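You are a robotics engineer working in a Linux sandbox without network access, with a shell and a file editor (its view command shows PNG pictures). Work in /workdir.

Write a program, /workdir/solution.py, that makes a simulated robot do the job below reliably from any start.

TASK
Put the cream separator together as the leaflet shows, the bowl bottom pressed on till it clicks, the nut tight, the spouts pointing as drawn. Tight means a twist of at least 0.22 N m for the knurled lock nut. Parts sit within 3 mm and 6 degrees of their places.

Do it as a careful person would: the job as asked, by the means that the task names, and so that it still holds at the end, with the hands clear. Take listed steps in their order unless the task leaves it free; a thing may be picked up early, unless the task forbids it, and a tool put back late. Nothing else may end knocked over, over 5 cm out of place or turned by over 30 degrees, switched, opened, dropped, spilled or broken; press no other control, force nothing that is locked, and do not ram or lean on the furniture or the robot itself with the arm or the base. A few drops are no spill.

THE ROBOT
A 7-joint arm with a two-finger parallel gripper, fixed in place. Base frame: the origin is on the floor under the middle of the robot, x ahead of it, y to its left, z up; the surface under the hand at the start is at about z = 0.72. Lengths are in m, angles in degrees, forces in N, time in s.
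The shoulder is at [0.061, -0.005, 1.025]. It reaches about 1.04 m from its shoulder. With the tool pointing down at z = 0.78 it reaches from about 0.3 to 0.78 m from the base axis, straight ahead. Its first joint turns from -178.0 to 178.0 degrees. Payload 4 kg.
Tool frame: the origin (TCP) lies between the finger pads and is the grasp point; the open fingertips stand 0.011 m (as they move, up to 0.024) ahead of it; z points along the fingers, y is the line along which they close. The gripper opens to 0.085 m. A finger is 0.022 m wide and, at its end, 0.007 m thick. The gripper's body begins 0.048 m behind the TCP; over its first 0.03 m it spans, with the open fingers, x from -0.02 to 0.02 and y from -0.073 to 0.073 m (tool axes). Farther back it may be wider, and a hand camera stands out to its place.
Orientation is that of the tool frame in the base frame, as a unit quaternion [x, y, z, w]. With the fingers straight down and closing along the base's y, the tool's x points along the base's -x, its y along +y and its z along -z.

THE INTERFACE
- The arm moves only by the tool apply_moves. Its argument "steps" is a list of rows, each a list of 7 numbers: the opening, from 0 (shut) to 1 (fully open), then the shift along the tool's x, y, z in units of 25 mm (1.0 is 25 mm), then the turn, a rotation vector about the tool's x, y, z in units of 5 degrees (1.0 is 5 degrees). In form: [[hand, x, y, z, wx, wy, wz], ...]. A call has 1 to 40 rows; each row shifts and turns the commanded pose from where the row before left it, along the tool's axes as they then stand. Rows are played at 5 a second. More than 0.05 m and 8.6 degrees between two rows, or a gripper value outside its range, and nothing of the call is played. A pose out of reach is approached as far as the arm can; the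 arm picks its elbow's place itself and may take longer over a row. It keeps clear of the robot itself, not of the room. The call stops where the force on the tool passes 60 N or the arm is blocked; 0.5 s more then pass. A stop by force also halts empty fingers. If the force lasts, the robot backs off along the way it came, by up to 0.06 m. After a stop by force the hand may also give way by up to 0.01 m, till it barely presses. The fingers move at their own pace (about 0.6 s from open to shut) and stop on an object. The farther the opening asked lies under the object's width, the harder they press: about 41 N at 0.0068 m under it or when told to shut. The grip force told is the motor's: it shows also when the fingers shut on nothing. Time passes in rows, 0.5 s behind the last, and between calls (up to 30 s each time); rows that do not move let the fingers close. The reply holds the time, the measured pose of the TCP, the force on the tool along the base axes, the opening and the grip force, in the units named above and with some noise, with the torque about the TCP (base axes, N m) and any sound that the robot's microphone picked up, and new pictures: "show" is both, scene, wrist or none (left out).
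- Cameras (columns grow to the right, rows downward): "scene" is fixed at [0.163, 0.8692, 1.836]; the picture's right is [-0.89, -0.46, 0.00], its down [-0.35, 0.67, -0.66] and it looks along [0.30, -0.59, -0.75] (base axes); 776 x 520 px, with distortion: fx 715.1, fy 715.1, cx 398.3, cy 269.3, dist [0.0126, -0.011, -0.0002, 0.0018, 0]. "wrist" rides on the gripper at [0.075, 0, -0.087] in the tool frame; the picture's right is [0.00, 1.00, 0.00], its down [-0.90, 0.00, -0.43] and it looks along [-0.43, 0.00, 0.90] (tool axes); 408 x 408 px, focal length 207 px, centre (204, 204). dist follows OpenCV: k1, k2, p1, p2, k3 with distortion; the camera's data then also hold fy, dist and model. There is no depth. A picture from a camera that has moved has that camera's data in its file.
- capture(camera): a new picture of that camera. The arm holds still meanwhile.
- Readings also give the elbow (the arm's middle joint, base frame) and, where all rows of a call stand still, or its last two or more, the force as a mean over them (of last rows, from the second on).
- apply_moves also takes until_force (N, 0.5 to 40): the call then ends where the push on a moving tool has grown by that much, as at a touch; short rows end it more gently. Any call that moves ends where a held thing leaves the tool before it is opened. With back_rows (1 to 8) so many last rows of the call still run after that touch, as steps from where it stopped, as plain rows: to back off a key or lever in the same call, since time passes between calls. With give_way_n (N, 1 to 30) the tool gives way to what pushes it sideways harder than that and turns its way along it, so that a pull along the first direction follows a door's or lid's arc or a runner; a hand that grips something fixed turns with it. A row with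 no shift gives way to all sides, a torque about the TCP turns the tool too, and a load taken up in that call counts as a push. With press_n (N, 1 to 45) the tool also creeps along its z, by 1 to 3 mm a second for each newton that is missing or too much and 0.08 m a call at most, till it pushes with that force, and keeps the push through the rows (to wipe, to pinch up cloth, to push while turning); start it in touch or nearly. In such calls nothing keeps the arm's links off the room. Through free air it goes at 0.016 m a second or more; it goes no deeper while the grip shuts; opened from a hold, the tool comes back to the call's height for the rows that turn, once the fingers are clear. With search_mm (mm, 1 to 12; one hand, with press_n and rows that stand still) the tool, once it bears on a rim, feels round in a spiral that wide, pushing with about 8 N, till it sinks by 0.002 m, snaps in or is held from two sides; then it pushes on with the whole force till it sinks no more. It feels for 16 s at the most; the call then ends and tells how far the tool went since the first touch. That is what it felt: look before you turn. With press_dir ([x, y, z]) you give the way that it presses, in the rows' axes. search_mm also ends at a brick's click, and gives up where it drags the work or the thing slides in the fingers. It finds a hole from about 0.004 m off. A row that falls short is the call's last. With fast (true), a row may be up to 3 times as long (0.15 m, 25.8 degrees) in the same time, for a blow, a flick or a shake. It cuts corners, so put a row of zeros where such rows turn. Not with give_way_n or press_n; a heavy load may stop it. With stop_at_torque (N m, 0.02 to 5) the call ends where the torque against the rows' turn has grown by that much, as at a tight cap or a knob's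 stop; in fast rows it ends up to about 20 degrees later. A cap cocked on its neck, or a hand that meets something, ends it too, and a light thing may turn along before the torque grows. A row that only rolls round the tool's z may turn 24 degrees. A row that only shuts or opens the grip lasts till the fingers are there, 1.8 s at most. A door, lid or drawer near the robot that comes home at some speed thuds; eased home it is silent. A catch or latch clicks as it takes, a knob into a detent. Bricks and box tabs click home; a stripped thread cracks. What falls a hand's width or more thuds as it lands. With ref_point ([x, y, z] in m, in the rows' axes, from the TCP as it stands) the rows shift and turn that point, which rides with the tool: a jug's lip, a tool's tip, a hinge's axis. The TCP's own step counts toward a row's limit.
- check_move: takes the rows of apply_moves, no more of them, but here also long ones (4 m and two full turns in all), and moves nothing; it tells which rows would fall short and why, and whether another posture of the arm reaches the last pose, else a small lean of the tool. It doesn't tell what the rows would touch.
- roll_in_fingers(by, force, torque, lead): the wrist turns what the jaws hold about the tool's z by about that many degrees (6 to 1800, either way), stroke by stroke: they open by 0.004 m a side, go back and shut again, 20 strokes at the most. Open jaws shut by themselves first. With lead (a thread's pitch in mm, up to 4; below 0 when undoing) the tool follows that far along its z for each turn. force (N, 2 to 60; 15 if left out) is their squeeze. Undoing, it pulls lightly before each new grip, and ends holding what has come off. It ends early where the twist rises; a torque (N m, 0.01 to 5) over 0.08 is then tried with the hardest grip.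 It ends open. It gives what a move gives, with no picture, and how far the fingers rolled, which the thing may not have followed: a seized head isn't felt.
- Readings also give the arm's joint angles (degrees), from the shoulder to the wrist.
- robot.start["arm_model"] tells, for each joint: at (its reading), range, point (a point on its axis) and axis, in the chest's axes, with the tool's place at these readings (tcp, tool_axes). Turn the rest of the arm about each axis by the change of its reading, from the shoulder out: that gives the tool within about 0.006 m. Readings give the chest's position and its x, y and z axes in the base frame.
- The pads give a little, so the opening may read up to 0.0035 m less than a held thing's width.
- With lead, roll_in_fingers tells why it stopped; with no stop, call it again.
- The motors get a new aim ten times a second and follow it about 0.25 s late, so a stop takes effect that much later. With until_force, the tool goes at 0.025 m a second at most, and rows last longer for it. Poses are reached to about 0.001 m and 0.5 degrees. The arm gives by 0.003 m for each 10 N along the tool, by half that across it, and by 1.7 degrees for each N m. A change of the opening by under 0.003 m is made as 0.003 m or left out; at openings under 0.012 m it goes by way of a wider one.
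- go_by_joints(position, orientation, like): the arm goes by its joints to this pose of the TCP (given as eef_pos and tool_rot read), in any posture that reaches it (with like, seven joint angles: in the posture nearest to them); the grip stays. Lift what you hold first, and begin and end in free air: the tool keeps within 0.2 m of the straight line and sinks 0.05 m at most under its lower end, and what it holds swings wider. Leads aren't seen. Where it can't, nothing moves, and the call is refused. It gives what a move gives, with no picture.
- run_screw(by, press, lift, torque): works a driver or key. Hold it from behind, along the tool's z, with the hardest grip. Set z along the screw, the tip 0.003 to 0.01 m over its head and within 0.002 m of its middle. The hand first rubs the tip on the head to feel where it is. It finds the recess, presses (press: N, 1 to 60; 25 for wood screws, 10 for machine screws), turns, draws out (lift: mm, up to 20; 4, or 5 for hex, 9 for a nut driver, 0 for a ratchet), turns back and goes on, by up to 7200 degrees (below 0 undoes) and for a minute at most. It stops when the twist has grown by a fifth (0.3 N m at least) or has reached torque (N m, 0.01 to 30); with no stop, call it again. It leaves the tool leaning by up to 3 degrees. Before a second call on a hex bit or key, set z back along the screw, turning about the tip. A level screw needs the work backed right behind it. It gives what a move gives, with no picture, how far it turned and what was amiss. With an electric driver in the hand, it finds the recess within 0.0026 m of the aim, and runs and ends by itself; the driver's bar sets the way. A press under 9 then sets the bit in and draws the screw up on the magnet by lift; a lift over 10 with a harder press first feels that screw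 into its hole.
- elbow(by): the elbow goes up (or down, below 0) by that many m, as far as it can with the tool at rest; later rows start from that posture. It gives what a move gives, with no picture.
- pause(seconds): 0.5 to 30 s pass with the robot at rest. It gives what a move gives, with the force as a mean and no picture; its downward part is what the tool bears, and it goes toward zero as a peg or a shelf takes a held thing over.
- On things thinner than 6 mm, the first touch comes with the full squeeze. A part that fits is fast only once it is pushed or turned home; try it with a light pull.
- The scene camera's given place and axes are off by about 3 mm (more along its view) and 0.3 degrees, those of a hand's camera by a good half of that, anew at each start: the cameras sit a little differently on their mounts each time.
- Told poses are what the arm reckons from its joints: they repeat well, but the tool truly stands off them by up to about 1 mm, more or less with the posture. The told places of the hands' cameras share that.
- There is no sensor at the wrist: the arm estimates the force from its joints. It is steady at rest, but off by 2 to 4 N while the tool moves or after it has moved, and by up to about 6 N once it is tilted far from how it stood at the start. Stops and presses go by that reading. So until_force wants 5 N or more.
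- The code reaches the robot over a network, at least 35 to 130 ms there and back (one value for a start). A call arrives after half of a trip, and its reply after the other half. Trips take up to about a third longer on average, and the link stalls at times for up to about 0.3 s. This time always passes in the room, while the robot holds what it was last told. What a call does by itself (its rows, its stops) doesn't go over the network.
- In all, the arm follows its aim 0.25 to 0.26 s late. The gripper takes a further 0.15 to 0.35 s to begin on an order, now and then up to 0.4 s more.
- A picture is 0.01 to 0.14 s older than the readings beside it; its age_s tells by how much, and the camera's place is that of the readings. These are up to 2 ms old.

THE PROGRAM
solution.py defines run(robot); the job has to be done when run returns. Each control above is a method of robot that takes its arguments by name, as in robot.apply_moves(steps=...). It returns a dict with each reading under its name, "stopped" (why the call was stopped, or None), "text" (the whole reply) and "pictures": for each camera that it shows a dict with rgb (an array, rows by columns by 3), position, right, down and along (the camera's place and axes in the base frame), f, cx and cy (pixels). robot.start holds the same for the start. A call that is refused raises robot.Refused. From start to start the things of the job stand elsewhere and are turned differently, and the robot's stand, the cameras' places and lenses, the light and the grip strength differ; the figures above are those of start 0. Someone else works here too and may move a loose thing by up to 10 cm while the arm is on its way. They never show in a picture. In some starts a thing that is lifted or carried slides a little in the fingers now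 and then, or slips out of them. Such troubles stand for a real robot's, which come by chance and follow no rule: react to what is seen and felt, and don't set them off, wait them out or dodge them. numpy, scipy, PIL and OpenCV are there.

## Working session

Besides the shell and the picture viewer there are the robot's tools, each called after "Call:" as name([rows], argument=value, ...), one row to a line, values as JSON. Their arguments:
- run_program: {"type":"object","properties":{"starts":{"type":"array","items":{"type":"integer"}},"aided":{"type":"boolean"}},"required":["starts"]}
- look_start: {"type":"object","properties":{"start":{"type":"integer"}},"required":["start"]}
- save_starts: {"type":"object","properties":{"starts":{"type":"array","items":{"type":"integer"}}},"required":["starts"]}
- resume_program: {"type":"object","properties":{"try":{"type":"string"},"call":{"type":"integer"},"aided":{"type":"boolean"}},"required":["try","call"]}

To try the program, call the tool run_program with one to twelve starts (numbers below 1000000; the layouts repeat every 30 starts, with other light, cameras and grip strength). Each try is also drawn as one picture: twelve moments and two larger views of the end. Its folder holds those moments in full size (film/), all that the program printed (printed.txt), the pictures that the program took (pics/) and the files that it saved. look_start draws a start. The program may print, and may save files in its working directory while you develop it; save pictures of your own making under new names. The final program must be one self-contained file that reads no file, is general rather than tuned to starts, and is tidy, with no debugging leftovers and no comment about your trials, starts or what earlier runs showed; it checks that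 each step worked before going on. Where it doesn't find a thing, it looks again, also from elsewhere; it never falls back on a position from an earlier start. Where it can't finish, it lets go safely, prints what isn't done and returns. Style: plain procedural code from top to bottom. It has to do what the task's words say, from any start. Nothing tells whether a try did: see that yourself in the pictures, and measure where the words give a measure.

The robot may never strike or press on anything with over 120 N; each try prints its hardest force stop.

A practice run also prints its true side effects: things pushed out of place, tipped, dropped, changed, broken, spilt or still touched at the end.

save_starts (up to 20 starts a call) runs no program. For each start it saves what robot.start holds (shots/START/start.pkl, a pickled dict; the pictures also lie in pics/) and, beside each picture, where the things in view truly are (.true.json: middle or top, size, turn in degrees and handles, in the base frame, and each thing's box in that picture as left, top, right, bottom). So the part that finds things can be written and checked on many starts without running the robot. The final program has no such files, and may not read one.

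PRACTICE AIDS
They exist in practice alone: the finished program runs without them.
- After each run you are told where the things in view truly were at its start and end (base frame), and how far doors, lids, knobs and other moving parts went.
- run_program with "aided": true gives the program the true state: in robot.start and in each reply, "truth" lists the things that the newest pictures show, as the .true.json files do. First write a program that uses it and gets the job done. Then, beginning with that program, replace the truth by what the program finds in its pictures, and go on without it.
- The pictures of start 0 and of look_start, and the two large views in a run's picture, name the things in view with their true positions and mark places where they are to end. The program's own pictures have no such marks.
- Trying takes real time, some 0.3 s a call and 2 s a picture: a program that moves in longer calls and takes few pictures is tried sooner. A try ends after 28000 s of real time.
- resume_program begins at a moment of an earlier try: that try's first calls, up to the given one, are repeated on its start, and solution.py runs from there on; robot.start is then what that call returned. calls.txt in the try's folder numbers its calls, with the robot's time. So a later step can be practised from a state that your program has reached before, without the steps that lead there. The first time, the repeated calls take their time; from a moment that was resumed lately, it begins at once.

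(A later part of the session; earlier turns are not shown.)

```bash
cd /workdir/dev; cat src/c_geom.py src/d_vision.py src/e_find.py
```

```text
def rot(vector):
    return cv2.Rodrigues(np.asarray(vector, float))[0]


def rot_z(degrees):
    return rot(UP * np.radians(degrees))


def rotvec(matrix):
    return Rotation.from_matrix(matrix).as_rotvec()


def pose(position=(0, 0, 0), axes=np.eye(3)):
    frame = np.eye(4)
    frame[:3, :3], frame[:3, 3] = axes, position
    return frame


def inverse(frame):
    return pose(-frame[:3, :3].T @ frame[:3, 3], frame[:3, :3].T)


def apply(frame, points):
    return points @ frame[:3, :3].T + frame[:3, 3]


def shifted(frame, by):
    return pose(frame[:3, 3] + by, frame[:3, :3])


def at_height(frame, height):
    return shifted(frame, UP * (height - frame[2, 3]))


def wrap(degrees):
    return (degrees + 180) % 360 - 180


def heading(frame):
    return np.degrees(np.arctan2(frame[1, 0] - frame[0, 1], frame[0, 0] + frame[1, 1]))


def lean(frame):
    return np.degrees(np.arccos(np.clip(frame[2, 2], -1, 1)))


def apart(a, b):
    return np.linalg.norm(a[:2, 3] - b[:2, 3])


def circle(radius, height, count):
    angle = np.linspace(0, 2 * np.pi, count, endpoint=False)
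    return np.c_[radius * np.cos(angle), radius * np.sin(angle), np.full(count, height)]


def middle(name, frame):
    return apply(frame, UP * PARTS[name]["height"] / 2)


def extent(name, frame):
    """The heights of the part's lowest and highest point."""
    radius, height = np.transpose(PARTS[name]["solid"]) * MM
    centres, out = frame[2, 3] + height * frame[2, 2], radius * np.hypot(*frame[:2, 2])
    return (centres - out).min(), (centres + out).max()


def fingertip(width):
    """How far the fingertips stand ahead of the TCP at this opening."""
    return np.sqrt(0.0571 ** 2 - (width / 2 - 0.0049) ** 2) - 0.0325


def hand_boxes(width):
    """Pads, finger links and body of the gripper as boxes (low and high corner) in the tool frame."""
    tip, gap = fingertip(width), width / 2
    boxes = [((-0.02, -0.073, -0.1), (0.02, 0.073, -0.053))]
    for half, near, far, back, front in ((0.0112, 0, 0.0075, 0.042, 0), (0.0112, 0, 0.015, 0.05, 0.022),
                                         (0.0135, 0.005, 0.036, 0.075, 0.046)):
        boxes.append(((-half, gap + near, tip - back), (half, gap + far, tip - front)))
        boxes.append(((-half, -gap - far, tip - back), (half, -gap - near, tip - front)))
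    return np.array(boxes)


def prepare_parts():
    """Adds to each part its size, a raster of its cross-section and points along its edges."""
    for name, part in PARTS.items():
        solid = np.array(part["solid"], float)
        part["bulk"] = BULK.get(name, [(0, solid[:, 0].max(), 0, solid[:, 1].max())])
        part["radius"], part["height"] = solid.max(0) * MM
        raster = np.zeros((300, 200), np.uint8)
        cv2.fillPoly(raster, [np.int32(np.round(solid * 2 + [0, 4]))], 1)
        part["raster"] = cv2.erode(raster, np.ones((3, 3), np.uint8)) > 0
        points, along = [], []
        for radius, height in part["rims"]:
            ring = circle(radius, height, int(np.clip(2.4 * radius, 16, 96)))
            points.append(ring)
            along.append(np.cross(UP, ring) / radius)
        for a, b in np.array(part.get("lines", []), float):
            length = np.linalg.norm(b - a)
            points.append(np.linspace(a, b, int(np.clip(length / 3, 9, 30)))[1:-1])
            along.append(np.tile((b - a) / length, (len(points[-1]), 1)))
        part["edge"] = np.concatenate([np.full(len(p), i) for i, p in enumerate(points)])
        part["points"], part["along"] = np.vstack(points) * MM, np.vstack(along)


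def make_view(picture, tool=None, width=None):
    """A picture with its camera; a wrist picture also has the hand that hides part of it."""
    axes = np.array([picture["right"], picture["down"], picture["along"]], float).T
    rgb = np.asarray(picture["rgb"], np.float32) / 255
    tone = cv2.GaussianBlur(0.7 * np.arcsin(np.sqrt(0.04 + 0.92 * rgb)), (0, 0), 0.7)
    return dict(told=pose(picture["position"], Rotation.from_matrix(axes).as_matrix()), tool=tool, width=width,
                rgb=rgb, dx=cv2.Scharr(tone, -1, 1, 0) / 32, dy=cv2.Scharr(tone, -1, 0, 1) / 32,
                glare=cv2.erode(np.float32(rgb.min(2) > 0.96), np.ones((3, 3), np.uint8)),
                focal=np.array([picture["f"], picture.get("fy", picture["f"])]),
                centre=np.array([picture["cx"], picture["cy"]]) - 0.5, dist=picture.get("dist"))


def camera(view):
    return view["told"] if view["tool"] is None else view["told"] @ STATE["mount"]


def project(view, points):
    local = apply(inverse(camera(view)), points)
    xy = local[..., :2] / np.maximum(local[..., 2:], 0.01)
    if view["dist"] is not None:
        k1, k2, p1, p2, k3 = view["dist"]
        x, y = np.clip(xy[..., 0], -2, 2), np.clip(xy[..., 1], -2, 2)
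        r2 = x * x + y * y
        gain = 1 + r2 * (k1 + r2 * (k2 + r2 * k3))
        xy = np.stack([x * gain + 2 * p1 * x * y + p2 * (r2 + 2 * x * x),
                       y * gain + 2 * p2 * x * y + p1 * (r2 + 2 * y * y)], -1)
    return xy * view["focal"] + view["centre"]


def sample(image, pixels):
    return cv2.remap(image, pixels.astype(np.float32), None, cv2.INTER_LINEAR, borderMode=cv2.BORDER_REPLICATE)


def behind_part(name, frame, points, eye):
    """Which points the part, standing at this frame, hides from the eye."""
    part = PARTS[name]
    start = apply(inverse(frame), points)
    way = apply(inverse(frame), eye) - start
    way /= np.linalg.norm(way, axis=1, keepdims=True)
    nearest = ((UP * part["height"] / 2 - start) * way).sum(1)
    size = np.hypot(part["radius"], part["height"] / 2)
    first, last = np.maximum(nearest - size, 1.5 * MM), np.maximum(nearest + size, 1.5 * MM)
    steps = first[:, None] + (last - first)[:, None] * np.linspace(0, 1, 48) ** 1.5
    ray = start[:, None] + way[:, None] * steps[..., None]
    column = np.minimum(np.hypot(ray[..., 0], ray[..., 1]) * 2000 + 0.5, 199).astype(int)
    row = np.clip(ray[..., 2] * 2000 + 4.5, 0, 299).astype(int)
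    return part["raster"][row, column].any(1)


def behind_spout(name, frame, points, eye):
    """Which points the spout of such a part hides from the eye."""
    hidden = np.zeros(len(points), bool)
    way = (eye - points) / np.linalg.norm(eye - points, axis=1, keepdims=True)
    for offset, radius, low, high in PARTS[name]["bulk"][1:] if "spout" in name else []:
        centre = apply(frame, np.array([offset, 0, (low + high) / 2]) * MM) - points
        hidden |= ((centre * way).sum(1) > 0) & (np.linalg.norm(np.cross(centre, way), axis=1) < 1.2 * radius * MM)
    return hidden


def in_sight(view, points):
    """Which points lie in the picture and are not hidden by the gripper."""
    pixels = project(view, points)
    rows, columns = view["rgb"].shape[:2]
    free = (pixels > 3).all(1) & (pixels < [columns - 4, rows - 4]).all(1)
    if view["tool"] is None:
        return free
    eye = apply(inverse(view["tool"]), camera(view)[:3, 3])
    way = apply(inverse(view["tool"]), points) - eye + 1e-9
    for low, high in hand_boxes(view["width"]):
        a, b = (low - 1.2 * MM - eye) / way, (high + 1.2 * MM - eye) / way
        free &= np.minimum(a, b).max(1) > np.minimum(np.maximum(a, b).min(1), 1)
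    return free & (pixels[:, 1] < 0.8 * rows)


def visible_edges(name, frame, view, cover=(), lines_only=False):
    """Points on the part's edges and outline that this view shows, their directions and edge numbers."""
    part = PARTS[name]
    eye = camera(view)[:3, 3]
    x, y, _ = apply(inverse(frame), eye)
    points, along, edge = [part["points"]], [part["along"]], [part["edge"]]
    for number, (radius, low, high) in enumerate(part.get("walls", [])):
        if np.hypot(x, y) > 1.3 * radius * MM:
            heights = np.linspace(low, high, int((high - low) / 3) + 2)
            for side in (-1, 1):
                angle = np.arctan2(y, x) + side * np.arccos(radius * MM / np.hypot(x, y))
                points.append((np.outer(heights, UP) + radius * np.array([np.cos(angle), np.sin(angle), 0])) * MM)
                along.append(np.tile(UP, (len(heights), 1)))
                edge.append(np.full(len(heights), -1 - number))
    points, along, edge = np.vstack(points), np.vstack(along), np.concatenate(edge)
    world = apply(frame, points)
    free = in_sight(view, world) & (edge >= len(part["rims"]) if lines_only else True)
    for other, place in [(name, frame), *cover]:
        if free.any():
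            free[free] = ~behind_part(other, place, world[free], eye)
    for other, place in cover:
        free &= ~behind_spout(other, place, world, eye)
    return points[free], along[free], edge[free]


def edge_profiles(name, frame, view, offsets, cover, lines_only=False):
    """The edge strength across each visible edge point, and how the point moves with the part's pose."""
    points, along, edge = visible_edges(name, frame, view, cover, lines_only)
    if len(points) < 8:
        return None
    world = apply(frame, points)
    pixels = project(view, world)
    tangent = project(view, apply(frame, points + along * 1e-4)) - pixels
    tangent /= np.linalg.norm(tangent, axis=1, keepdims=True) + 1e-12
    normal = tangent[:, ::-1] * [1, -1]
    across = pixels[:, None] + normal[:, None] * offsets[:, None]
    dx, dy = sample(view["dx"], across), sample(view["dy"], across)
    crossing = np.linalg.norm(dx * normal[:, None, :1] + dy * normal[:, None, 1:], axis=2)
    running = np.linalg.norm(dx * tangent[:, None, :1] + dy * tangent[:, None, 1:], axis=2)
    slope = np.stack([((project(view, world + step) - pixels) * normal).sum(1) for step in np.eye(3) * 1e-4], 1) * 1e4
    slope = np.c_[slope, np.cross(world - middle(name, frame), slope) @ frame[:3, :3]]
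    return dict(edge=edge, crossing=crossing, strength=np.maximum(crossing - 1.5 * running, 0), slope=slope,
                weight=1 - 0.8 * sample(view["glare"], pixels[None])[0])


def moved(name, frame, change):
    """The part shifted along the base axes and turned about its own axes through its middle."""
    pivot = pose(UP * PARTS[name]["height"] / 2)
    return shifted(frame @ pivot @ pose(axes=rot(change[3:])) @ inverse(pivot), change[:3])


def nearest_edges(profile, offsets):
    """For each point the offset in pixels of the nearest edge, and the trust in it."""
    crossing = profile["crossing"]
    peak = np.zeros(crossing.shape, bool)
    peak[:, 1:-1] = (crossing[:, 1:-1] >= crossing[:, :-2]) & (crossing[:, 1:-1] > crossing[:, 2:])
    trust = peak * profile["strength"] / (profile["strength"] + FAINT)
    best = np.clip((trust * np.exp(-offsets ** 2 / 3)).argmax(1), 1, len(offsets) - 2)
    rows = np.arange(len(best))
    before, at, after = crossing[rows, best - 1], crossing[rows, best], crossing[rows, best + 1]
    between = np.clip(0.5 * (before - after) / np.minimum(before - 2 * at + after, -1e-9), -0.5, 0.5)
    return offsets[best] + between * (offsets[1] - offsets[0]), trust[rows, best]


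def fit(name, guess, views, shift=3, rise=2, tilt=2, spin=0, cover=()):
    """Fits the part to the views from a guess that is off by about so many mm and degrees.

    Gives the pose, the share of its visible edges that the pictures bear out, and that of its second rim alone.
    """
    spread = np.r_[np.array([shift, shift, rise]) * MM, np.radians([tilt, tilt, spin])] + 1e-6
    random = np.random.default_rng(0)
    frame, total = guess, np.zeros(6)
    for scale in (1.0, 0.3):
        offsets = np.arange(-14, 14.1, 0.5)
        profiles = [p for p in (edge_profiles(name, frame, view, offsets, cover) for view in views) if p]
        if not profiles:
            return guess, 0.0, 0.0
        strength = np.vstack([p["strength"] for p in profiles])
        slope = np.vstack([p["slope"] for p in profiles])
        keep = random.permutation(len(slope))[:500]
        strength, slope = strength[keep] / (strength[keep] + 2 * FAINT), slope[keep]
        mean, sigma = np.zeros(6), spread * scale
        for blur in (2.5, 2, 1.5, 1, 0.5)[0 if scale == 1 else 2:]:
            table = cv2.GaussianBlur(strength, (0, 1), blur * scale ** 0.5)
            trials = mean + sigma * random.normal(size=(400, 6))
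            trials[0] = mean
            index = np.clip(np.rint(trials @ slope.T * 2) + len(offsets) // 2, 0, len(offsets) - 1).astype(int)
            merit = table[np.arange(len(slope)), index].mean(1) - 0.004 * (((total + trials) / spread) ** 2).sum(1)
            best = trials[np.argsort(-merit)[:20]]
            mean, sigma = best[:6].mean(0), best.std(0) + 0.05 * spread * scale
        frame, total = moved(name, frame, mean), total + mean
    offsets = np.arange(-2.5, 2.6, 0.5)
    for _ in range(3):
        profiles = [p for p in (edge_profiles(name, frame, view, offsets, cover) for view in views) if p]
        if not profiles:
            return guess, 0.0, 0.0
        for profile in profiles:
            profile["miss"], profile["trust"] = nearest_edges(profile, offsets)
        slope, miss, trust = (np.concatenate([p[key] for p in profiles]) for key in ("slope", "miss", "trust"))
        change = np.zeros(6)
        for _ in range(4):
            weight = trust / (1 + ((miss - slope @ change) / 0.6) ** 2)
            change = np.linalg.solve(slope.T @ (slope * weight[:, None]) + np.diag(spread ** -2),
                                     slope.T @ (weight * miss) - total / spread ** 2)
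        frame, total = moved(name, frame, change), total + change
    weight, edge = (np.concatenate([p[key] for p in profiles]) for key in ("weight", "edge"))
    borne = trust * np.exp(-(miss - slope @ change) ** 2)
    return frame, np.average(borne, weights=weight), borne[edge == 1].sum() / (weight[edge == 1].sum() + 3)


def calibrate(views):
    """Finds how the wrist camera sits on its mount from where it sees the open finger pads."""
    mounts = np.array([inverse(view["tool"]) @ view["told"] for view in views])
    told = pose(mounts[:, :3, 3].mean(0), Rotation.from_matrix(mounts[:, :3, :3]).mean().as_matrix())
    in_tool = [dict(view, tool=None, told=told) for view in views]
    starts = [pose(told[:3, 2] * depth) for depth in (-0.005, 0, 0.005)]
    pads, score, _ = max((fit("finger pads", start, in_tool, 3, 3, 0) for start in starts), key=lambda f: f[1])
    STATE["eye"] = inverse(pads) @ told
    STATE["mount"] = inverse(told) @ STATE["eye"]
    return score

def likeness(rgb, tint):
    """From 0 to 1, how well these colours pass for the tint."""
    shade = np.log(rgb + 0.02)
    shade = np.stack([shade[..., 0] - shade[..., 1], shade[..., 2] - shade[..., 1], shade.max(-1)], -1)
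    return np.exp(-(((shade - np.clip(shade, *TINTS[tint])) / [0.08, 0.1, 0.25]) ** 2).sum(-1))


def colours_at(points, views, cover):
    """The colours that the views show at those of these points that nothing hides."""
    colours = [np.zeros((0, 3))]
    for view in views:
        free = in_sight(view, points)
        for name, frame in cover:
            free &= ~behind_part(name, frame, points, camera(view)[:3, 3])
        colours.append(sample(view["rgb"], project(view, points)[None])[0][free])
    return np.vstack(colours)


def tint_match(name, frame, views, anyhow):
    """How well the part's colours agree with the views; only its main one counts if it may lie anyhow."""
    match = 1.0
    for radius, height, tint in PARTS[name]["tints"]:
        if tint == PARTS[name]["tints"][0][2] or not anyhow:
            points = apply(frame, circle(radius, height + 0.5, 24) * MM)
            colours = [colours_at(points, [view], [] if anyhow else [(name, frame)]) for view in views]
            match *= max((0.4 + 0.6 * likeness(np.median(c, 0), tint) for c in colours if len(c) > 3), default=0.8)
    return match


def turned_to_mark(name, frame, views, cover=()):
    """Turns a part that is not round about its axis till its lines and its mark agree with the views.

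    Gives the pose and how clearly the lines show.
    """
    part = PARTS[name]
    mark = np.linspace(*part["mark"][:2], 9) * MM
    merits = []
    for angle in np.arange(0, 360, 1.5):
        turned = frame @ pose(axes=rot_z(angle))
        colours = colours_at(apply(turned, mark), views, [(name, frame)])
        match = (likeness(colours, part["mark"][2]).sum() + 1) / (len(colours) + 4)
        found, seen = np.full(len(part["lines"]), 0.2), np.full(len(part["lines"]), 4.0)
        for view in views:
            profile = edge_profiles(name, turned, view, np.arange(-2.0, 2.1), cover, lines_only=True)
            if profile:
                line, strength = profile["edge"] - len(part["rims"]), profile["strength"].max(1)
                np.add.at(found, line, strength / (strength + FAINT))
                np.add.at(seen, line, 1)
        clear = 1 / np.mean(seen / found)
        merits.append((clear * (0.3 + match), angle, clear))
    _, angle, clear = max(merits)
    return fit(name, frame @ pose(axes=rot_z(angle)), views, 1, 1, 1, 1, cover)[0], clear


def scan(views, corner, size):
    """What the views show in each cell of a box: its colour, and a quadratic form that tells edges by direction."""
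    rows, columns, layers = np.int32(np.array(size) / CELL)
    flat = np.dstack([*np.meshgrid(np.arange(rows), np.arange(columns), indexing="ij"), np.zeros((rows, columns))])
    images = []
    for view in views:
        field = ((view["dx"] + 1j * view["dy"]) ** 2).sum(2)
        field /= abs(field) + (1.5 * FAINT) ** 2
        images.append(cv2.GaussianBlur(np.dstack([field.real, field.imag]), (0, 0), 0.7))
    edges, rgb = np.zeros((layers, rows, columns, 6), np.float32), np.zeros((layers, rows, columns, 3), np.float16)
    for layer in range(layers):
        points, cells = apply(corner, (flat.reshape(-1, 3) + UP * layer) * CELL), np.zeros((rows * columns, 10))
        for view, image in zip(views, images):
            local = apply(inverse(camera(view)), points)
            shown = np.nonzero((abs(local[:, :2]) < local[:, 2:]).all(1) & (local[:, 2] > 0.05))[0]
            shown = shown[in_sight(view, points[shown])]
            local, (column, row) = local[shown], np.int32(np.rint(project(view, points[shown]))).T
            cosine, sine = image[row, column].T[..., None]
            to_box = (inverse(corner) @ camera(view))[:3, :3].T
            a, b = (to_box[i] - local[:, i:i + 1] / local[:, 2:] * to_box[2] for i in (0, 1))
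            form = (cosine * (paired(b, b) - paired(a, a)) - sine * (paired(a, b) + paired(b, a)))
            form *= 2 / (a * a + b * b).sum(1, keepdims=True)
            weight = (local * local).sum(1, keepdims=True) ** -2.5
            cells[shown] += weight * np.c_[form, view["rgb"][row, column], np.ones(len(shown))]
        edges[layer], rgb[layer] = np.split((cells[:, :9] / (cells[:, 9:] + 20)).reshape(rows, columns, 9), [6], 2)
    return dict(corner=corner, views=views, edges=edges, rgb=rgb)


def paired(a, b):
    return a[..., [0, 1, 2, 0, 0, 1]] * b[..., [0, 1, 2, 1, 2, 2]]


def leanings(tilts):
    """Orientations that lean by these angles to all sides."""
    return [rot_z(side) @ rot([0, np.radians(tilt), 0]) @ rot_z(-side) for tilt in tilts
            for side in np.linspace(0, 360, max(round(38 * np.sin(np.radians(tilt))), 1), endpoint=False)]


def outline_from_above(name, turn):
    """Points in mm on the first two rims of a part that is turned so, and on its flanks if it lies; their directions."""
    part = PARTS[name]
    rims = [circle(*part["rims"][0], 20), circle(*part["rims"][1], 10)]
    points = np.vstack(rims) @ turn.T
    along = np.vstack([np.cross(UP, rim) / np.hypot(*rim[0, :2]) for rim in rims]) @ turn.T
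    for radius, low, high in part.get("walls", []) if abs(turn[2, 2]) < 0.6 else []:
        flank = np.cross(UP, turn[:, 2]) / np.hypot(*turn[:2, 2]) * radius
        axis = np.outer(np.arange(low, high, 5), turn[:, 2])
        points = np.vstack([points, axis + flank, axis - flank])
        along = np.vstack([along, np.tile(turn[:, 2], (2 * len(axis), 1))])
    return points, along


def likely_poses(name, box, rests, tilts, count):
    """The poses in the box, resting between these heights, at which edges and colour are most like the part's."""
    part = PARTS[name]
    low, high = (int((height - box["corner"][2, 3]) / CELL + 0.5) for height in rests)

    def around(cells, point):
        x, y, z = np.int32(np.rint(point / CELL))
        z = np.clip(z, -low, len(cells) - high - 1)
        return cells[low + z:high + z + 1], (-x, -y)

    tinted = np.array([np.float32(likeness(np.float32(layer), part["tints"][0][2])) for layer in box["rgb"]])
    spots = np.vstack([circle(radius, height, 6) for radius, height, tint in part["tints"]
                       if tint == part["tints"][0][2]])
    frames, merits, layers = [], [], []
    for turn in leanings(tilts):
        foot = -np.array([*middle(name, pose(axes=turn))[:2], extent(name, pose(axes=turn))[0]])
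        points, along = outline_from_above(name, turn)
        edges = colour = 0
        for point, way in zip(points, along):
            cells, shift = around(box["edges"], foot + point * MM)
            edges += np.roll(cells @ np.float32(paired(way, way) * [1, 1, 1, 2, 2, 2]), shift, (1, 2))
        for point in spots @ turn.T:
            colour += np.roll(*around(tinted, foot + point * MM), (1, 2))
        merit = (edges / len(along) + 0.05) * (0.3 + 0.7 * np.minimum(1.3 * colour / len(spots), 1))
        frames.append(pose(foot, turn))
        merits.append(merit.max(0))
        layers.append(np.uint8(merit.argmax(0)))
    merit, best = np.max(merits, 0), np.argmax(merits, 0)
    peaks = sorted(zip(*np.nonzero(merit == maximum_filter(merit, 7))), key=lambda cell: -merit[cell])[:count]
    return [box["corner"] @ shifted(frames[best[cell]], np.array([*cell, low + int(layers[best[cell]][cell])]) * CELL)
            for cell in peaks]


def candidates(name, box, rests, tilts, known=None):
    """Poses at which the box may hold this part, each with a merit from 0 to 1.

    With a list of the things whose places are known, the part may lie anyhow between them.
    """
    found, anyhow = [], known is not None
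    for guess in likely_poses(name, box, rests, tilts, 20 if anyhow else 14 if PARTS[name]["radius"] < 0.04 else 6):
        if any(np.linalg.norm((middle(name, guess) - middle(*other))[:2]) < 0.7 * PARTS[other[0]]["radius"]
               for other in known or []):
            continue
        cover = [other for other in known or [] if apart(other[1], guess) < 0.16]
        showing = [view for view in box["views"] if in_sight(view, apply(guess, PARTS[name]["points"])).mean() > 0.3]
        showing = sorted(showing, key=lambda view: apart(camera(view), guess))[:4]
        level = pose(middle(name, guess) - UP * PARTS[name]["height"] / 2)
        starts = [(guess, 6), (level, 2)] if lean(guess) < 20 else [(guess, 6), (guess, 3)]
        frame, score, inner = max((fit(name, start, showing, 3, 3, tilt, 0, cover) for start, tilt in starts),
                                  key=lambda result: result[1])
        match = tint_match(name, frame, showing[:3], anyhow)
        if anyhow:
            match *= min(len(showing) / 2, 1) * (1.25 if lean(frame) < 25 and inner > 0.12 else 1)
        if "mark" in PARTS[name] and score * match > 0.25:
            frame = turned_to_mark(name, frame, showing, cover)[0]
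            score = fit(name, frame, showing, 1, 1, 1, 1, cover)[1]
        lowest = extent(name, frame)[0]
        astray = max(abs(lowest - np.clip(lowest, *rests)) - 0.005, 0)
        found.append((score * match * np.exp(-(astray / 0.005) ** 2), frame))
    return [(merit, frame) for merit, frame in found if merit > 0.25]


def find_parts(names, box):
    """Shares out the round things in the box among these parts; gives each one's pose, or None."""
    places, entries = [], []
    for name in dict.fromkeys(names):
        rests = TABLE + np.array(PARTS[name]["rests"]) * MM
        tilts = (0,) if PARTS[name]["rests"][0] else (0, 9, 18)
        entries += [(merit, name, frame) for merit, frame in candidates(name, box, rests, tilts)]
    for merit, name, frame in sorted(entries, key=lambda entry: -entry[0]):
        for place in places:
            first, (_, there) = next(iter(place.items()))
            if apart(frame, there) < 0.9 * max(PARTS[name]["radius"], PARTS[first]["radius"]):
                place.setdefault(name, (merit, frame))
                break
        else:
            places.append({name: (merit, frame)})
    merits = np.array([[place.get(name, [0])[0] for place in places] + [0.01] * len(names) for name in names])
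    chosen = linear_sum_assignment(merits, maximize=True)[1]
    return [places[i][name][1] if i < len(places) else None for name, i in zip(names, chosen)]


def find_leaflet(views, base):
    """The middle of the leaflet's lower edge, with x to its back, from where white paper borders on darker things."""
    width, back, up = SHEET
    corners = np.array([(0, -width / 2, 0), (0, width / 2, 0), (back, width / 2, up), (back, -width / 2, up)])
    sides = list(zip(corners, np.roll(corners, -1, 0)))
    outline = np.vstack([np.linspace(a, b, 12)[1:-1] for a, b in sides])
    inward = np.repeat([corners.mean(0) - (a + b) / 2 for a, b in sides], 10, 0)
    inward /= np.linalg.norm(inward, axis=1, keepdims=True)
    papers = []
    for view in views:
        paper = cv2.morphologyEx(cv2.blur(view["rgb"].min(2), (3, 3)), cv2.MORPH_CLOSE, np.ones((7, 7)))
        paper[int(len(paper) * (1 if view["tool"] is None else 0.56)):] = np.nan
        paper[0] = paper[-1] = paper[:, 0] = paper[:, -1] = np.nan
        papers.append(paper)

    def contrast(trials, points):
        turned = np.exp(1j * (trials[:, 2:] + np.pi)) * (points[:, 0] + 1j * points[:, 1])
        local = np.dstack([turned.real + trials[:, :1], turned.imag + trials[:, 1:2], 0 * turned.real + points[:, 2]])
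        merit = 0
        for view, paper in zip(views, papers):
            inner, outer = np.split(sample(paper, project(view, apply(base, local))), 2, 1)
            merit += np.nansum(np.clip(inner - outer, -0.12, 0.12) * inner, 1) * (3 if view["tool"] is None else 1)
        return merit

    random = np.random.default_rng(0)
    trials = random.uniform([-0.45, -0.5, -0.6], [-0.1, 0.5, 0.6], (20000, 3))
    for band in (0.025, 0.015, 0.01, 0.006, 0.004):
        points = np.vstack([outline + band * inward, outline - band * inward])
        best = trials[np.argsort(-np.concatenate([contrast(some, points) for some in np.array_split(trials, 10)]))[:60]]
        trials = np.vstack([best, best.repeat(40, 0) + random.normal(size=(2400, 3)) * band / 2 * [1, 1, 4]])
    return base @ pose([*best[0, :2], 0], rot_z(180 + np.degrees(best[0, 2])))
```

```bash
cd /workdir/dev; cat hook.py sm.py rd.py r.sh off.py sh.py; ls /workdir /workdir/dev; nproc; free -g
```

```text
# ---- development logging ----
import pickle as _pk, time as _tm
_L=[];_N=[0];_T={}
def _f(f): return f"({f[0,3]*1000:.1f},{f[1,3]*1000:.1f},{f[2,3]*1000:.1f})l{lean(f):.1f}h{heading(f):.0f}"
def _say(*a): _L.append(('say',' '.join(str(x) for x in a)))
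def _slim(r): return {k:({c:{a:b for a,b in p.items() if a!='rgb'} for c,p in v.items()} if k=='pictures' and v else v) for k,v in r.items()}
_call=call
def call(control,**a):
    r=_call(control,**a);_N[0]+=1
    _L.append(('call',_N[0],control,a,_slim(r)))
    return r
_mv=make_view
def make_view(*a,**k): return dict(_mv(*a,**k),n=_N[0])
_fit=fit
def fit(name,guess,views,*a,**k):
    r=_fit(name,guess,views,*a,**k)
    if not _T.get('quiet'): _L.append(('fit',name,guess,[v.get('n') for v in views],a,k,r[0],r[1],STATE['mount']))
    return r
def _wrap(n,quiet=False,res=lambda r:r,always=False):
    f=globals()[n]
    def g(*a,**k):
        q=_T.get('quiet');_T['quiet']=quiet or q
        nm=a[0]['name'] if a and isinstance(a[0],dict) and 'name' in a[0] else a[0] if a and isinstance(a[0],str) else ''
        if not quiet: _L.append(('enter',n,nm,_N[0],_pk.dumps({x:y for x,y in STATE.items() if x not in('robot','reading','survey')})))
        t=_tm.process_time();r=f(*a,**k);_T['quiet']=q
        if not q or always: _say(n,nm,'->',res(r),f'cpu {_tm.process_time()-t:.1f}')
        if n in('mount','survey'): _pk.dump(_L,open('log.pkl','wb'))
        return r
    globals()[n]=g
for _n in 'survey grasp lift put set_down check tighten point centre find_again find_tower sits_at mount'.split(): _wrap(_n)
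_wrap('calibrate',True);_wrap('find_parts',True,lambda r:[None if f is None else _f(f) for f in r]);_wrap('find_leaflet',True,_f)
_wrap('plan_grip',True,lambda r:None if r[0] is None else f"w{r[0]['width']} d{r[0]['depth']} "+_f(r[1]@DOWN))
_wrap('plan_setting_down',True,lambda r:r and (round(float(r[0]),1),_f(r[1])))
_wrap('turned_to_mark',True,lambda r:(_f(r[0]),round(heading(r[0]),1),round(r[1],2)))
_wrap('candidates',True,lambda r:[(round(float(m),2),_f(f)) for m,f in sorted(r,key=lambda c:-c[0])[:3]])
_run=run
def run(robot):
    _L.append(('call',0,'start',{},_slim(robot.start)))
    try: _run(robot)
    finally: _pk.dump(_L,open('log.pkl','wb'))
"""sm.py RUN START [all]: the 'say' lines of mounts that had trouble (or all), with call numbers"""
from rd import *
import re
d,L=rlog(int(sys.argv[1]),sys.argv[2]);cur=[];n=0;bad=False;k=0
for e in L:
    if e[0]=='call':
        n=e[1];r=e[4]
        if r.get('heard') or (r['stopped'] and 'grown' not in r['stopped'] and 'asked' not in r['stopped']): cur.append(f"{n}:[{r.get('heard') or ''} {(r['stopped'] or '')[:30]}]")
    if e[0]=='say':
        t=re.sub(r' cpu .*','',e[1]);t=re.sub(r'np.float64','',t)
        w=t.split()
        fail=(w[0] in'grasp lift put check centre tighten point mount set_down' .split() and not t.endswith('None')) or (w[0]=='sits_at' and t.endswith('False')) or w[0] in('find_tower','find_again')
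        bad|=fail
        if w[0] not in('calibrate','find_parts','find_leaflet') and not (w[0]=='sits_at' and t.endswith('True')): cur.append(f"{n}:{w[0]}>{t.split('->')[1][1:90]}")
        if w[0] in('mount','survey'):
            if bad or len(sys.argv)>3: print('*',t[:30],'|',' | '.join(cur)[:1800])
            cur=[];bad=False
"""rd.py RUN START [from-call [to-call]]: readable log"""
import sys,json,os
from vis import *
from PIL import Image
def rlog(run,s):
    d=f'/workdir/runs/{run:03d}_start{s}';return d,pickle.load(open(d+'/log.pkl','rb'))
def tl(r): return pose(r['eef_pos'],Rotation.from_quat(r['tool_rot']).as_matrix())
def views_of(d,L):
    fs=sorted(glob.glob(d+'/pics/*_wrist.png'));cs=[e for e in L if e[0]=='call' and e[4].get('pictures') and 'wrist' in e[4]['pictures']]
    class Lazy(dict):
        def __missing__(s,n):
            i=[e[1] for e in cs].index(n);r=cs[i][4];s[n]=make_view(dict(r['pictures']['wrist'],rgb=np.array(Image.open(fs[i]).convert('RGB'))),tl(r),r['width']);s[n]['n']=n;return s[n]
    return Lazy(),{e[1]:e[4] for e in cs}
def foot(t):
    n,f=tpose(t);return n,f
if __name__=='__main__':
    d,L=rlog(int(sys.argv[1]),sys.argv[2]);a=int(sys.argv[3]) if len(sys.argv)>3 else 0;b=int(sys.argv[4]) if len(sys.argv)>4 else 9999
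    n=0;P={e[1]:e[4] for e in L if e[0]=='call'}
    for e in L:
        if e[0]=='call': n=e[1]
        if not a<=n<=b: continue
        if e[0]=='call':
            r=e[4];k={x:y for x,y in e[3].items() if x not in('steps','position','orientation','like')}
            if 'show' in k: continue
            print(f"{n} {e[2][:5]} t{r['t']:.0f} {fmt(tl(r)@DOWN)} F{np.round(r['ft_force']).astype(int).tolist()} w{r['width']*1000:.1f}/{r['gripper_force']:.0f}",k or '',r['stopped'] or '',*[f'{x}={y}' for x,y in r.items() if not x.startswith(('joints allow','stopped in')) and x not in('stopped','text','t','eef_pos','tool_rot','ft_force','ft_torque','width','gripper_force','joint angles','elbow','chest position','chest axes','pictures','truth','arm_model')])
        elif e[0]=='say': print('  #',e[1][:400])
        elif e[0]=='fit':
            tr=[(np.linalg.norm(f[:3,3]-e[6][:3,3]),f,t) for t in P[e[3][-1]].get('truth',[]) for m,f in [foot(t)] if m==e[1]] if e[3] and e[3][-1] in P else []
            s=''
            if tr: dd,f,t=min(tr,key=lambda x:x[0]);c=lambda g:apply(g,UP*PARTS[e[1]]['height']/2);s=f"err{np.round((c(e[6])-c(f))*1000,1).tolist()} z{f[2,3]*1000:.1f} tilt{t['tilt']}"
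            print(f"    fit {e[1]} v{e[3]} q{e[7]:.2f} {fmt(e[6])} d{np.round((e[6]-e[2])[:3,3]*1000,1).tolist()}",s)
#!/bin/sh
python3 rd.py "$@" | sed -e 's/mean force=\[[^]]*\]//' -e 's/stopped in row \([0-9]*\): the force.*/STOP\1/' -e "s/{'until_force': \([0-9]*\)}/uf\1/" | grep -v go_by
"""offline helper: restore(run,start,what,index) loads the logged STATE"""
from rd import *
class _R: pass
def restore(run,s,what='take',name=None,k=0):
    d,L=rlog(run,s);W,R=views_of(d,L)
    es=[e for e in L if e[0]=='enter' and e[1]==what and name in(None,e[2])];e=es[k]
    STATE.update(pickle.loads(e[4]));r=_R();r.start=R[min(R)];STATE.update(robot=r,reading=R[e[3]])
    first=[x[3] for x in L if x[0]=='enter' and x[1]=='mount']
    ns=[n for n in R if R[n].get('pictures') and n>0 and n<=(first[0] if first else 999)]
    STATE['survey']=[W[n] for n in ns]
    return d,L,W,R,e[3]
"""sh.py run:start:call[:k] ...: overlay of the k-th (default first and last) fits made on that picture"""
from rd import *
ims=[]
for a in sys.argv[1:]:
    run,s,n=a.split(':')[:3];d,L=rlog(int(run),s);W,R=views_of(d,L);n=int(n)
    fs=[e for e in L if e[0]=='fit' and e[3] and e[3][-1]==n];STATE['mount']=fs[0][8]
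    e=fs[0];ims.append(show(e[1],e[6],W[n],330,zoom=1.7,label=f'{a} {e[7]:.2f} {fs[-1][7]:.2f}',extra=[(fs[-1][1],fs[-1][6])]))
mont(ims,'m1.png',4)
/workdir:
dev
pics
runs
shots
solution.py
start0

/workdir/dev:
_res.py
a.txt
b.txt
bias.py
build.sh
bundle.py
cands.pkl
ed.py
ex1.py
ex2.py
ex3.py
ex4.py
f15.sh
found.pkl
geo.py
gm.py
hook.py
hough.py
kin.py
leaf.py
lg.py
m1.png
m2.png
m3.png
mont.py
off.py
p1.py
prof.py
pv.py
r.sh
rd.py
res.py
sh.py
sm.py
src
src_v1
src_v2
t1.py
t10.py
t11.py
t12.py
t13.py
t14.py
t15.py
t16.py
t17.py
t18.py
t19.py
t2.py
t20.py
t21.py
t22.py
t23.py
t24.py
t25.py
t26.py
t3.py
t4.py
t5.py
t6.py
t7.py
t8.py
t9.py
vis.py
x1.py
xlib.py
yaw.py
2
               total        used        free      shared  buff/cache   available
Mem:               3           0           3           0           0           3
Swap:              0           0           0
```

```bash
cd /workdir/dev; python3 sm.py 22 23; echo; python3 sm.py 22 24; echo; cat ../runs/022_start23/printed.txt; cat ../runs/022_start24/printed.txt; ls ../runs/022_start23
```

```text
* mount cone disc -> None | 174:plan_grip>w50 d8 (-0.1,-0.1,13.9)l0.0h40 | 178:plan_grip>w50 d8 (-0.0,-0.0,13.9)l0.0h40 | 183:grasp>None | 186:lift>None | 195:put>None | 198:sits_at>False | 210:check>None | 210:mount>None
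* mount lock nut -> it is not wh | 279:plan_grip>w32 d1 (-2.4,-2.8,29.6)l20.0h50 | 283:plan_grip>w32 d1 (-2.1,-2.5,29.8)l20.0h50 | 288:grasp>None | 291:lift>None | 299:[thud ] | 299:put>None | 302:sits_at>False | 314:sits_at>False | 314:check>it does not sit right | 324:sits_at>False | 324:candidates>[] | 324:candidates>[] | 332:candidates>[(0.71, '(726.0,153.1,719.6)l7.4h1')] | 332:candidates>[(0.28, '(730.7,153.6,734.8)l59.8h1')] | 332:find_again>True | 332:plan_grip>w32 d1 (1.7,-0.3,29.5)l0.0h-10 | 335:plan_grip>w32 d4.5 (0.0,-0.0,26.0)l0.0h180 | 340:grasp>None | 343:lift>None | 352:put>None | 355:check>None | 369:tighten>it did not get tight | 379:sits_at>False | 379:candidates>[] | 379:candidates>[] | 387:candidates>[] | 387:candidates>[] | 403:candidates>[(0.35, '(438.1,-358.8,759.0)l52.0h-179'), (0.35, '(681.9,492.5,726.2)l23.9h-180'), (0.32 | 403:candidates>[(0.42, '(403.4,-335.0,764.2)l101.3h-179'), (0.38, '(484.9,-398.3,751.5)l110.5h178'), (0. | 419:candidates>[(0.41, '(365.4,-350.8,739.5)l48.5h175'), (0.35, '(515.1,-325.6,733.5)l48.7h-180'), (0.35 | 419:candidates>[(0.37, '(487.1,-395.1,751.5)l96.1h178'), (0.35, '(373.2,-349.8,756.8)l84.7h176'), (0.35, | 419:find_again>True | 419:plan_grip>w32 d4.5 (19.0,-0.0,12.2)l60.0h180 | 422:grasp>it is not where it was | 422:put>it is not where it was | 432:candidates>[(0.26, '(460.8,-369.2,762.8)l57.8h4')] | 432:candidates>[(0.38, '(372.3,-372.3,755.3)l106.5h-2'), (0.35, '(388.7,-345.4,753.1)l74.2h-1'), (0.32,  | 448:candidates>[(0.41, '(430.0,-361.9,740.1)l59.0h-179'), (0.3, '(516.3,-323.2,735.0)l55.8h178'), (0.29, | 448:candidates>[(0.41, '(443.7,-266.7,770.8)l84.6h-175'), (0.4, '(420.9,-386.9,748.7)l110.5h180'), (0.39 | 464:candidates>[(0.31, '(455.2,-276.9,746.8)l55.4h177'), (0.29, '(485.3,-280.6,736.7)l49.3h-179'),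 (0.27 | 464:candidates>[(0.47, '(

* mount top disc -> None | 223:plan_grip>w22 d5 (-1.4,-1.1,36.3)l0.0h-140 | 228:plan_grip>w22 d5 (-1.7,-1.4,36.3)l0.0h-140 | 233:grasp>None | 236:lift>None | 238:[ the held thing left the tool; ] | 238:put>the held thing left the tool; the commanded pose is now the measured one | 250:candidates>[(0.81, '(532.5,211.5,719.9)l1.8h-0')] | 250:candidates>[(0.47, '(563.4,99.7,750.7)l95.3h1'), (0.27, '(401.0,315.5,746.5)l69.6h-0'), (0.27, '(568 | 250:candidates>[(0.28, '(404.7,89.6,741.6)l130.6h-2'), (0.28, '(404.3,229.8,741.5)l131.1h-1'), (0.27, '( | 250:find_again>True | 250:plan_grip>w22 d5 (0.0,-0.0,36.3)l0.0h-10 | 253:plan_grip>w22 d5 (-0.0,0.0,36.3)l0.0h-10 | 258:grasp>None | 261:lift>None | 270:put>None | 273:check>None | 273:mount>None
* mount lock nut -> None | 296:plan_grip>w32 d1 (-3.4,-1.2,29.6)l20.0h20 | 301:plan_grip>w32 d1 (-2.8,-1.6,29.8)l20.0h30 | 306:grasp>None | 309:lift>None | 319:candidates>[] | 327:candidates>[] | 327:find_tower>False | 327:put>the separator was not found | 338:candidates>[] | 346:candidates>[] | 346:find_tower>False | 346:put>the separator was not found | 347:plan_setting_down>(14.3, '(478.8,215.4,728.0)l0.0h0') | 350:set_down>it was set down to be taken anew | 360:candidates>[(0.86, '(480.9,212.3,719.8)l1.8h-0')] | 360:candidates>[(0.33, '(476.8,211.5,737.2)l53.0h-0')] | 360:find_again>True | 360:plan_grip>w32 d4.5 (-0.1,0.4,26.0)l0.0h110 | 363:plan_grip>w32 d4.5 (-0.0,0.0,26.0)l0.0h-20 | 368:grasp>None | 371:lift>None | 380:put>None | 383:check>None | 394:check>None | 394:tighten>None | 394:mount>None
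* mount float -> refused: it fou | 469:plan_grip>w56 d6 (2.1,5.8,22.2)l45.0h-110 | 474:plan_grip>w56 d6 (2.1,5.8,22.2)l45.0h-110 | 479:grasp>None | 482:lift>None | 482:plan_setting_down>(15.5, '(528.5,-134.7,728.0)l0.0h80') | 483:[thud the held thing left the tool; ] | 483:set_down>the held thing left the tool; the commanded pose is now the measured one | 483:put>the held thing left the tool; the commanded pose is now the measured one | 495:candidates>[(0.58, '(749.3,593.1,719.8)l0.8h-0')] | 495:candidates>[(0.29, '(750.1,596.1,740.8)l52.9h-4')] | 495:candidates>[(0.26, '(748.2,590.7,734.2)l157.5h-9')] | 495:find_again>True | 495:plan_grip>w56 d1.5 (-6.0,-7.2,25.4)l45.0h50 | 498:plan_grip>w56 d1.5 (-6.0,-7.2,25.4)l45.0h50 | 503:grasp>None | 506:lift>None | 506:plan_setting_down>(15.8, '(478.5,-84.6,728.0)l0.0h-120') | 511:set_down>it was set down to be taken anew | 511:put>it was set down to be taken anew | 521:candidates>[(0.59, '(478.2,-83.9,727.5)l7.2h-0')] | 521:candidates>[] | 521:candidates>[(0.69, '(478.5,-85.5,743.6)l175.8h-155')] | 521:find_again>True | 521:plan_grip>w56 d1.5 (1.6,9.2,-7.4)l135.0h-100 | 525:plan_grip>w56 d1.5 (1.4,0.3,-9.2)l180.0h0 | 530:grasp>None | 533:lift>None | 533:plan_setting_down>(42.8, '(478.5,-134.6,745.7)l178.5h17') | 536:set_down>it was set down to be taken anew | 536:put>it was set down to be taken anew | 546:candidates>[(0.58, '(478.1,-134.5,728.5)l3.7h-0')] | 546:candidates>[] | 546:candidates>[(0.69, '(478.4,-135.5,744.1)l175.2h44')] | 546:find_again>True | 546:plan_grip>w56 d1.5 (-1.6,-9.2,-7.4)l135.0h80 | 549:plan_grip>w56 d1.5 (-0.6,-1.0,-9.2)l180.0h0 | 553:grasp>it is not where it was | 553:put>it is not where it was | 563:candidates>[(0.36, '(563.8,-87.2,727.7)l2.7h0')] | 563:candidates>[] | 563:candidates>[(0.39, '(564.2,-88.2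,743.2)l174.8h137')] | 579:cand

lock nut: it does not sit right
lock nut: it did not get tight
lock nut: it is not where it was
lock nut: there is no room for the hand
lock nut: there is no room for the hand
lock nut: there is no way to grip it
lock nut: there is no way to grip it
lock nut: it is not where it was
lock nut: it is not where it was
lock nut: it is not where it was
lock nut: it is not where it was
lock nut: it is not where it was
Not done: lock nut, skim milk spout, cream spout, float chamber, float, milk tank, tap pin (it is not where it was).
top disc: the held thing left the tool; the commanded pose is now the measured one
lock nut: the separator was not found
lock nut: the separator was not found
float: the held thing left the tool; the commanded pose is now the measured one
float: it was set down to be taken anew
float: it was set down to be taken anew
float: it is not where it was
float: refused: it found no way there; nothing moved
float: refused: it found no way there; nothing moved
float: refused: it found no way there; nothing moved
float: refused: it found no way there; nothing moved
float: refused: it found no way there; nothing moved
float: refused: it found no way there; nothing moved
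float: refused: it found no way there; nothing moved
float: refused: it found no way there; nothing moved
Not done: float, milk tank, tap pin (refused: it found no way there; nothing moved).
calls.txt
film
film.png
log.pkl
pics
printed.txt
solution.py
```

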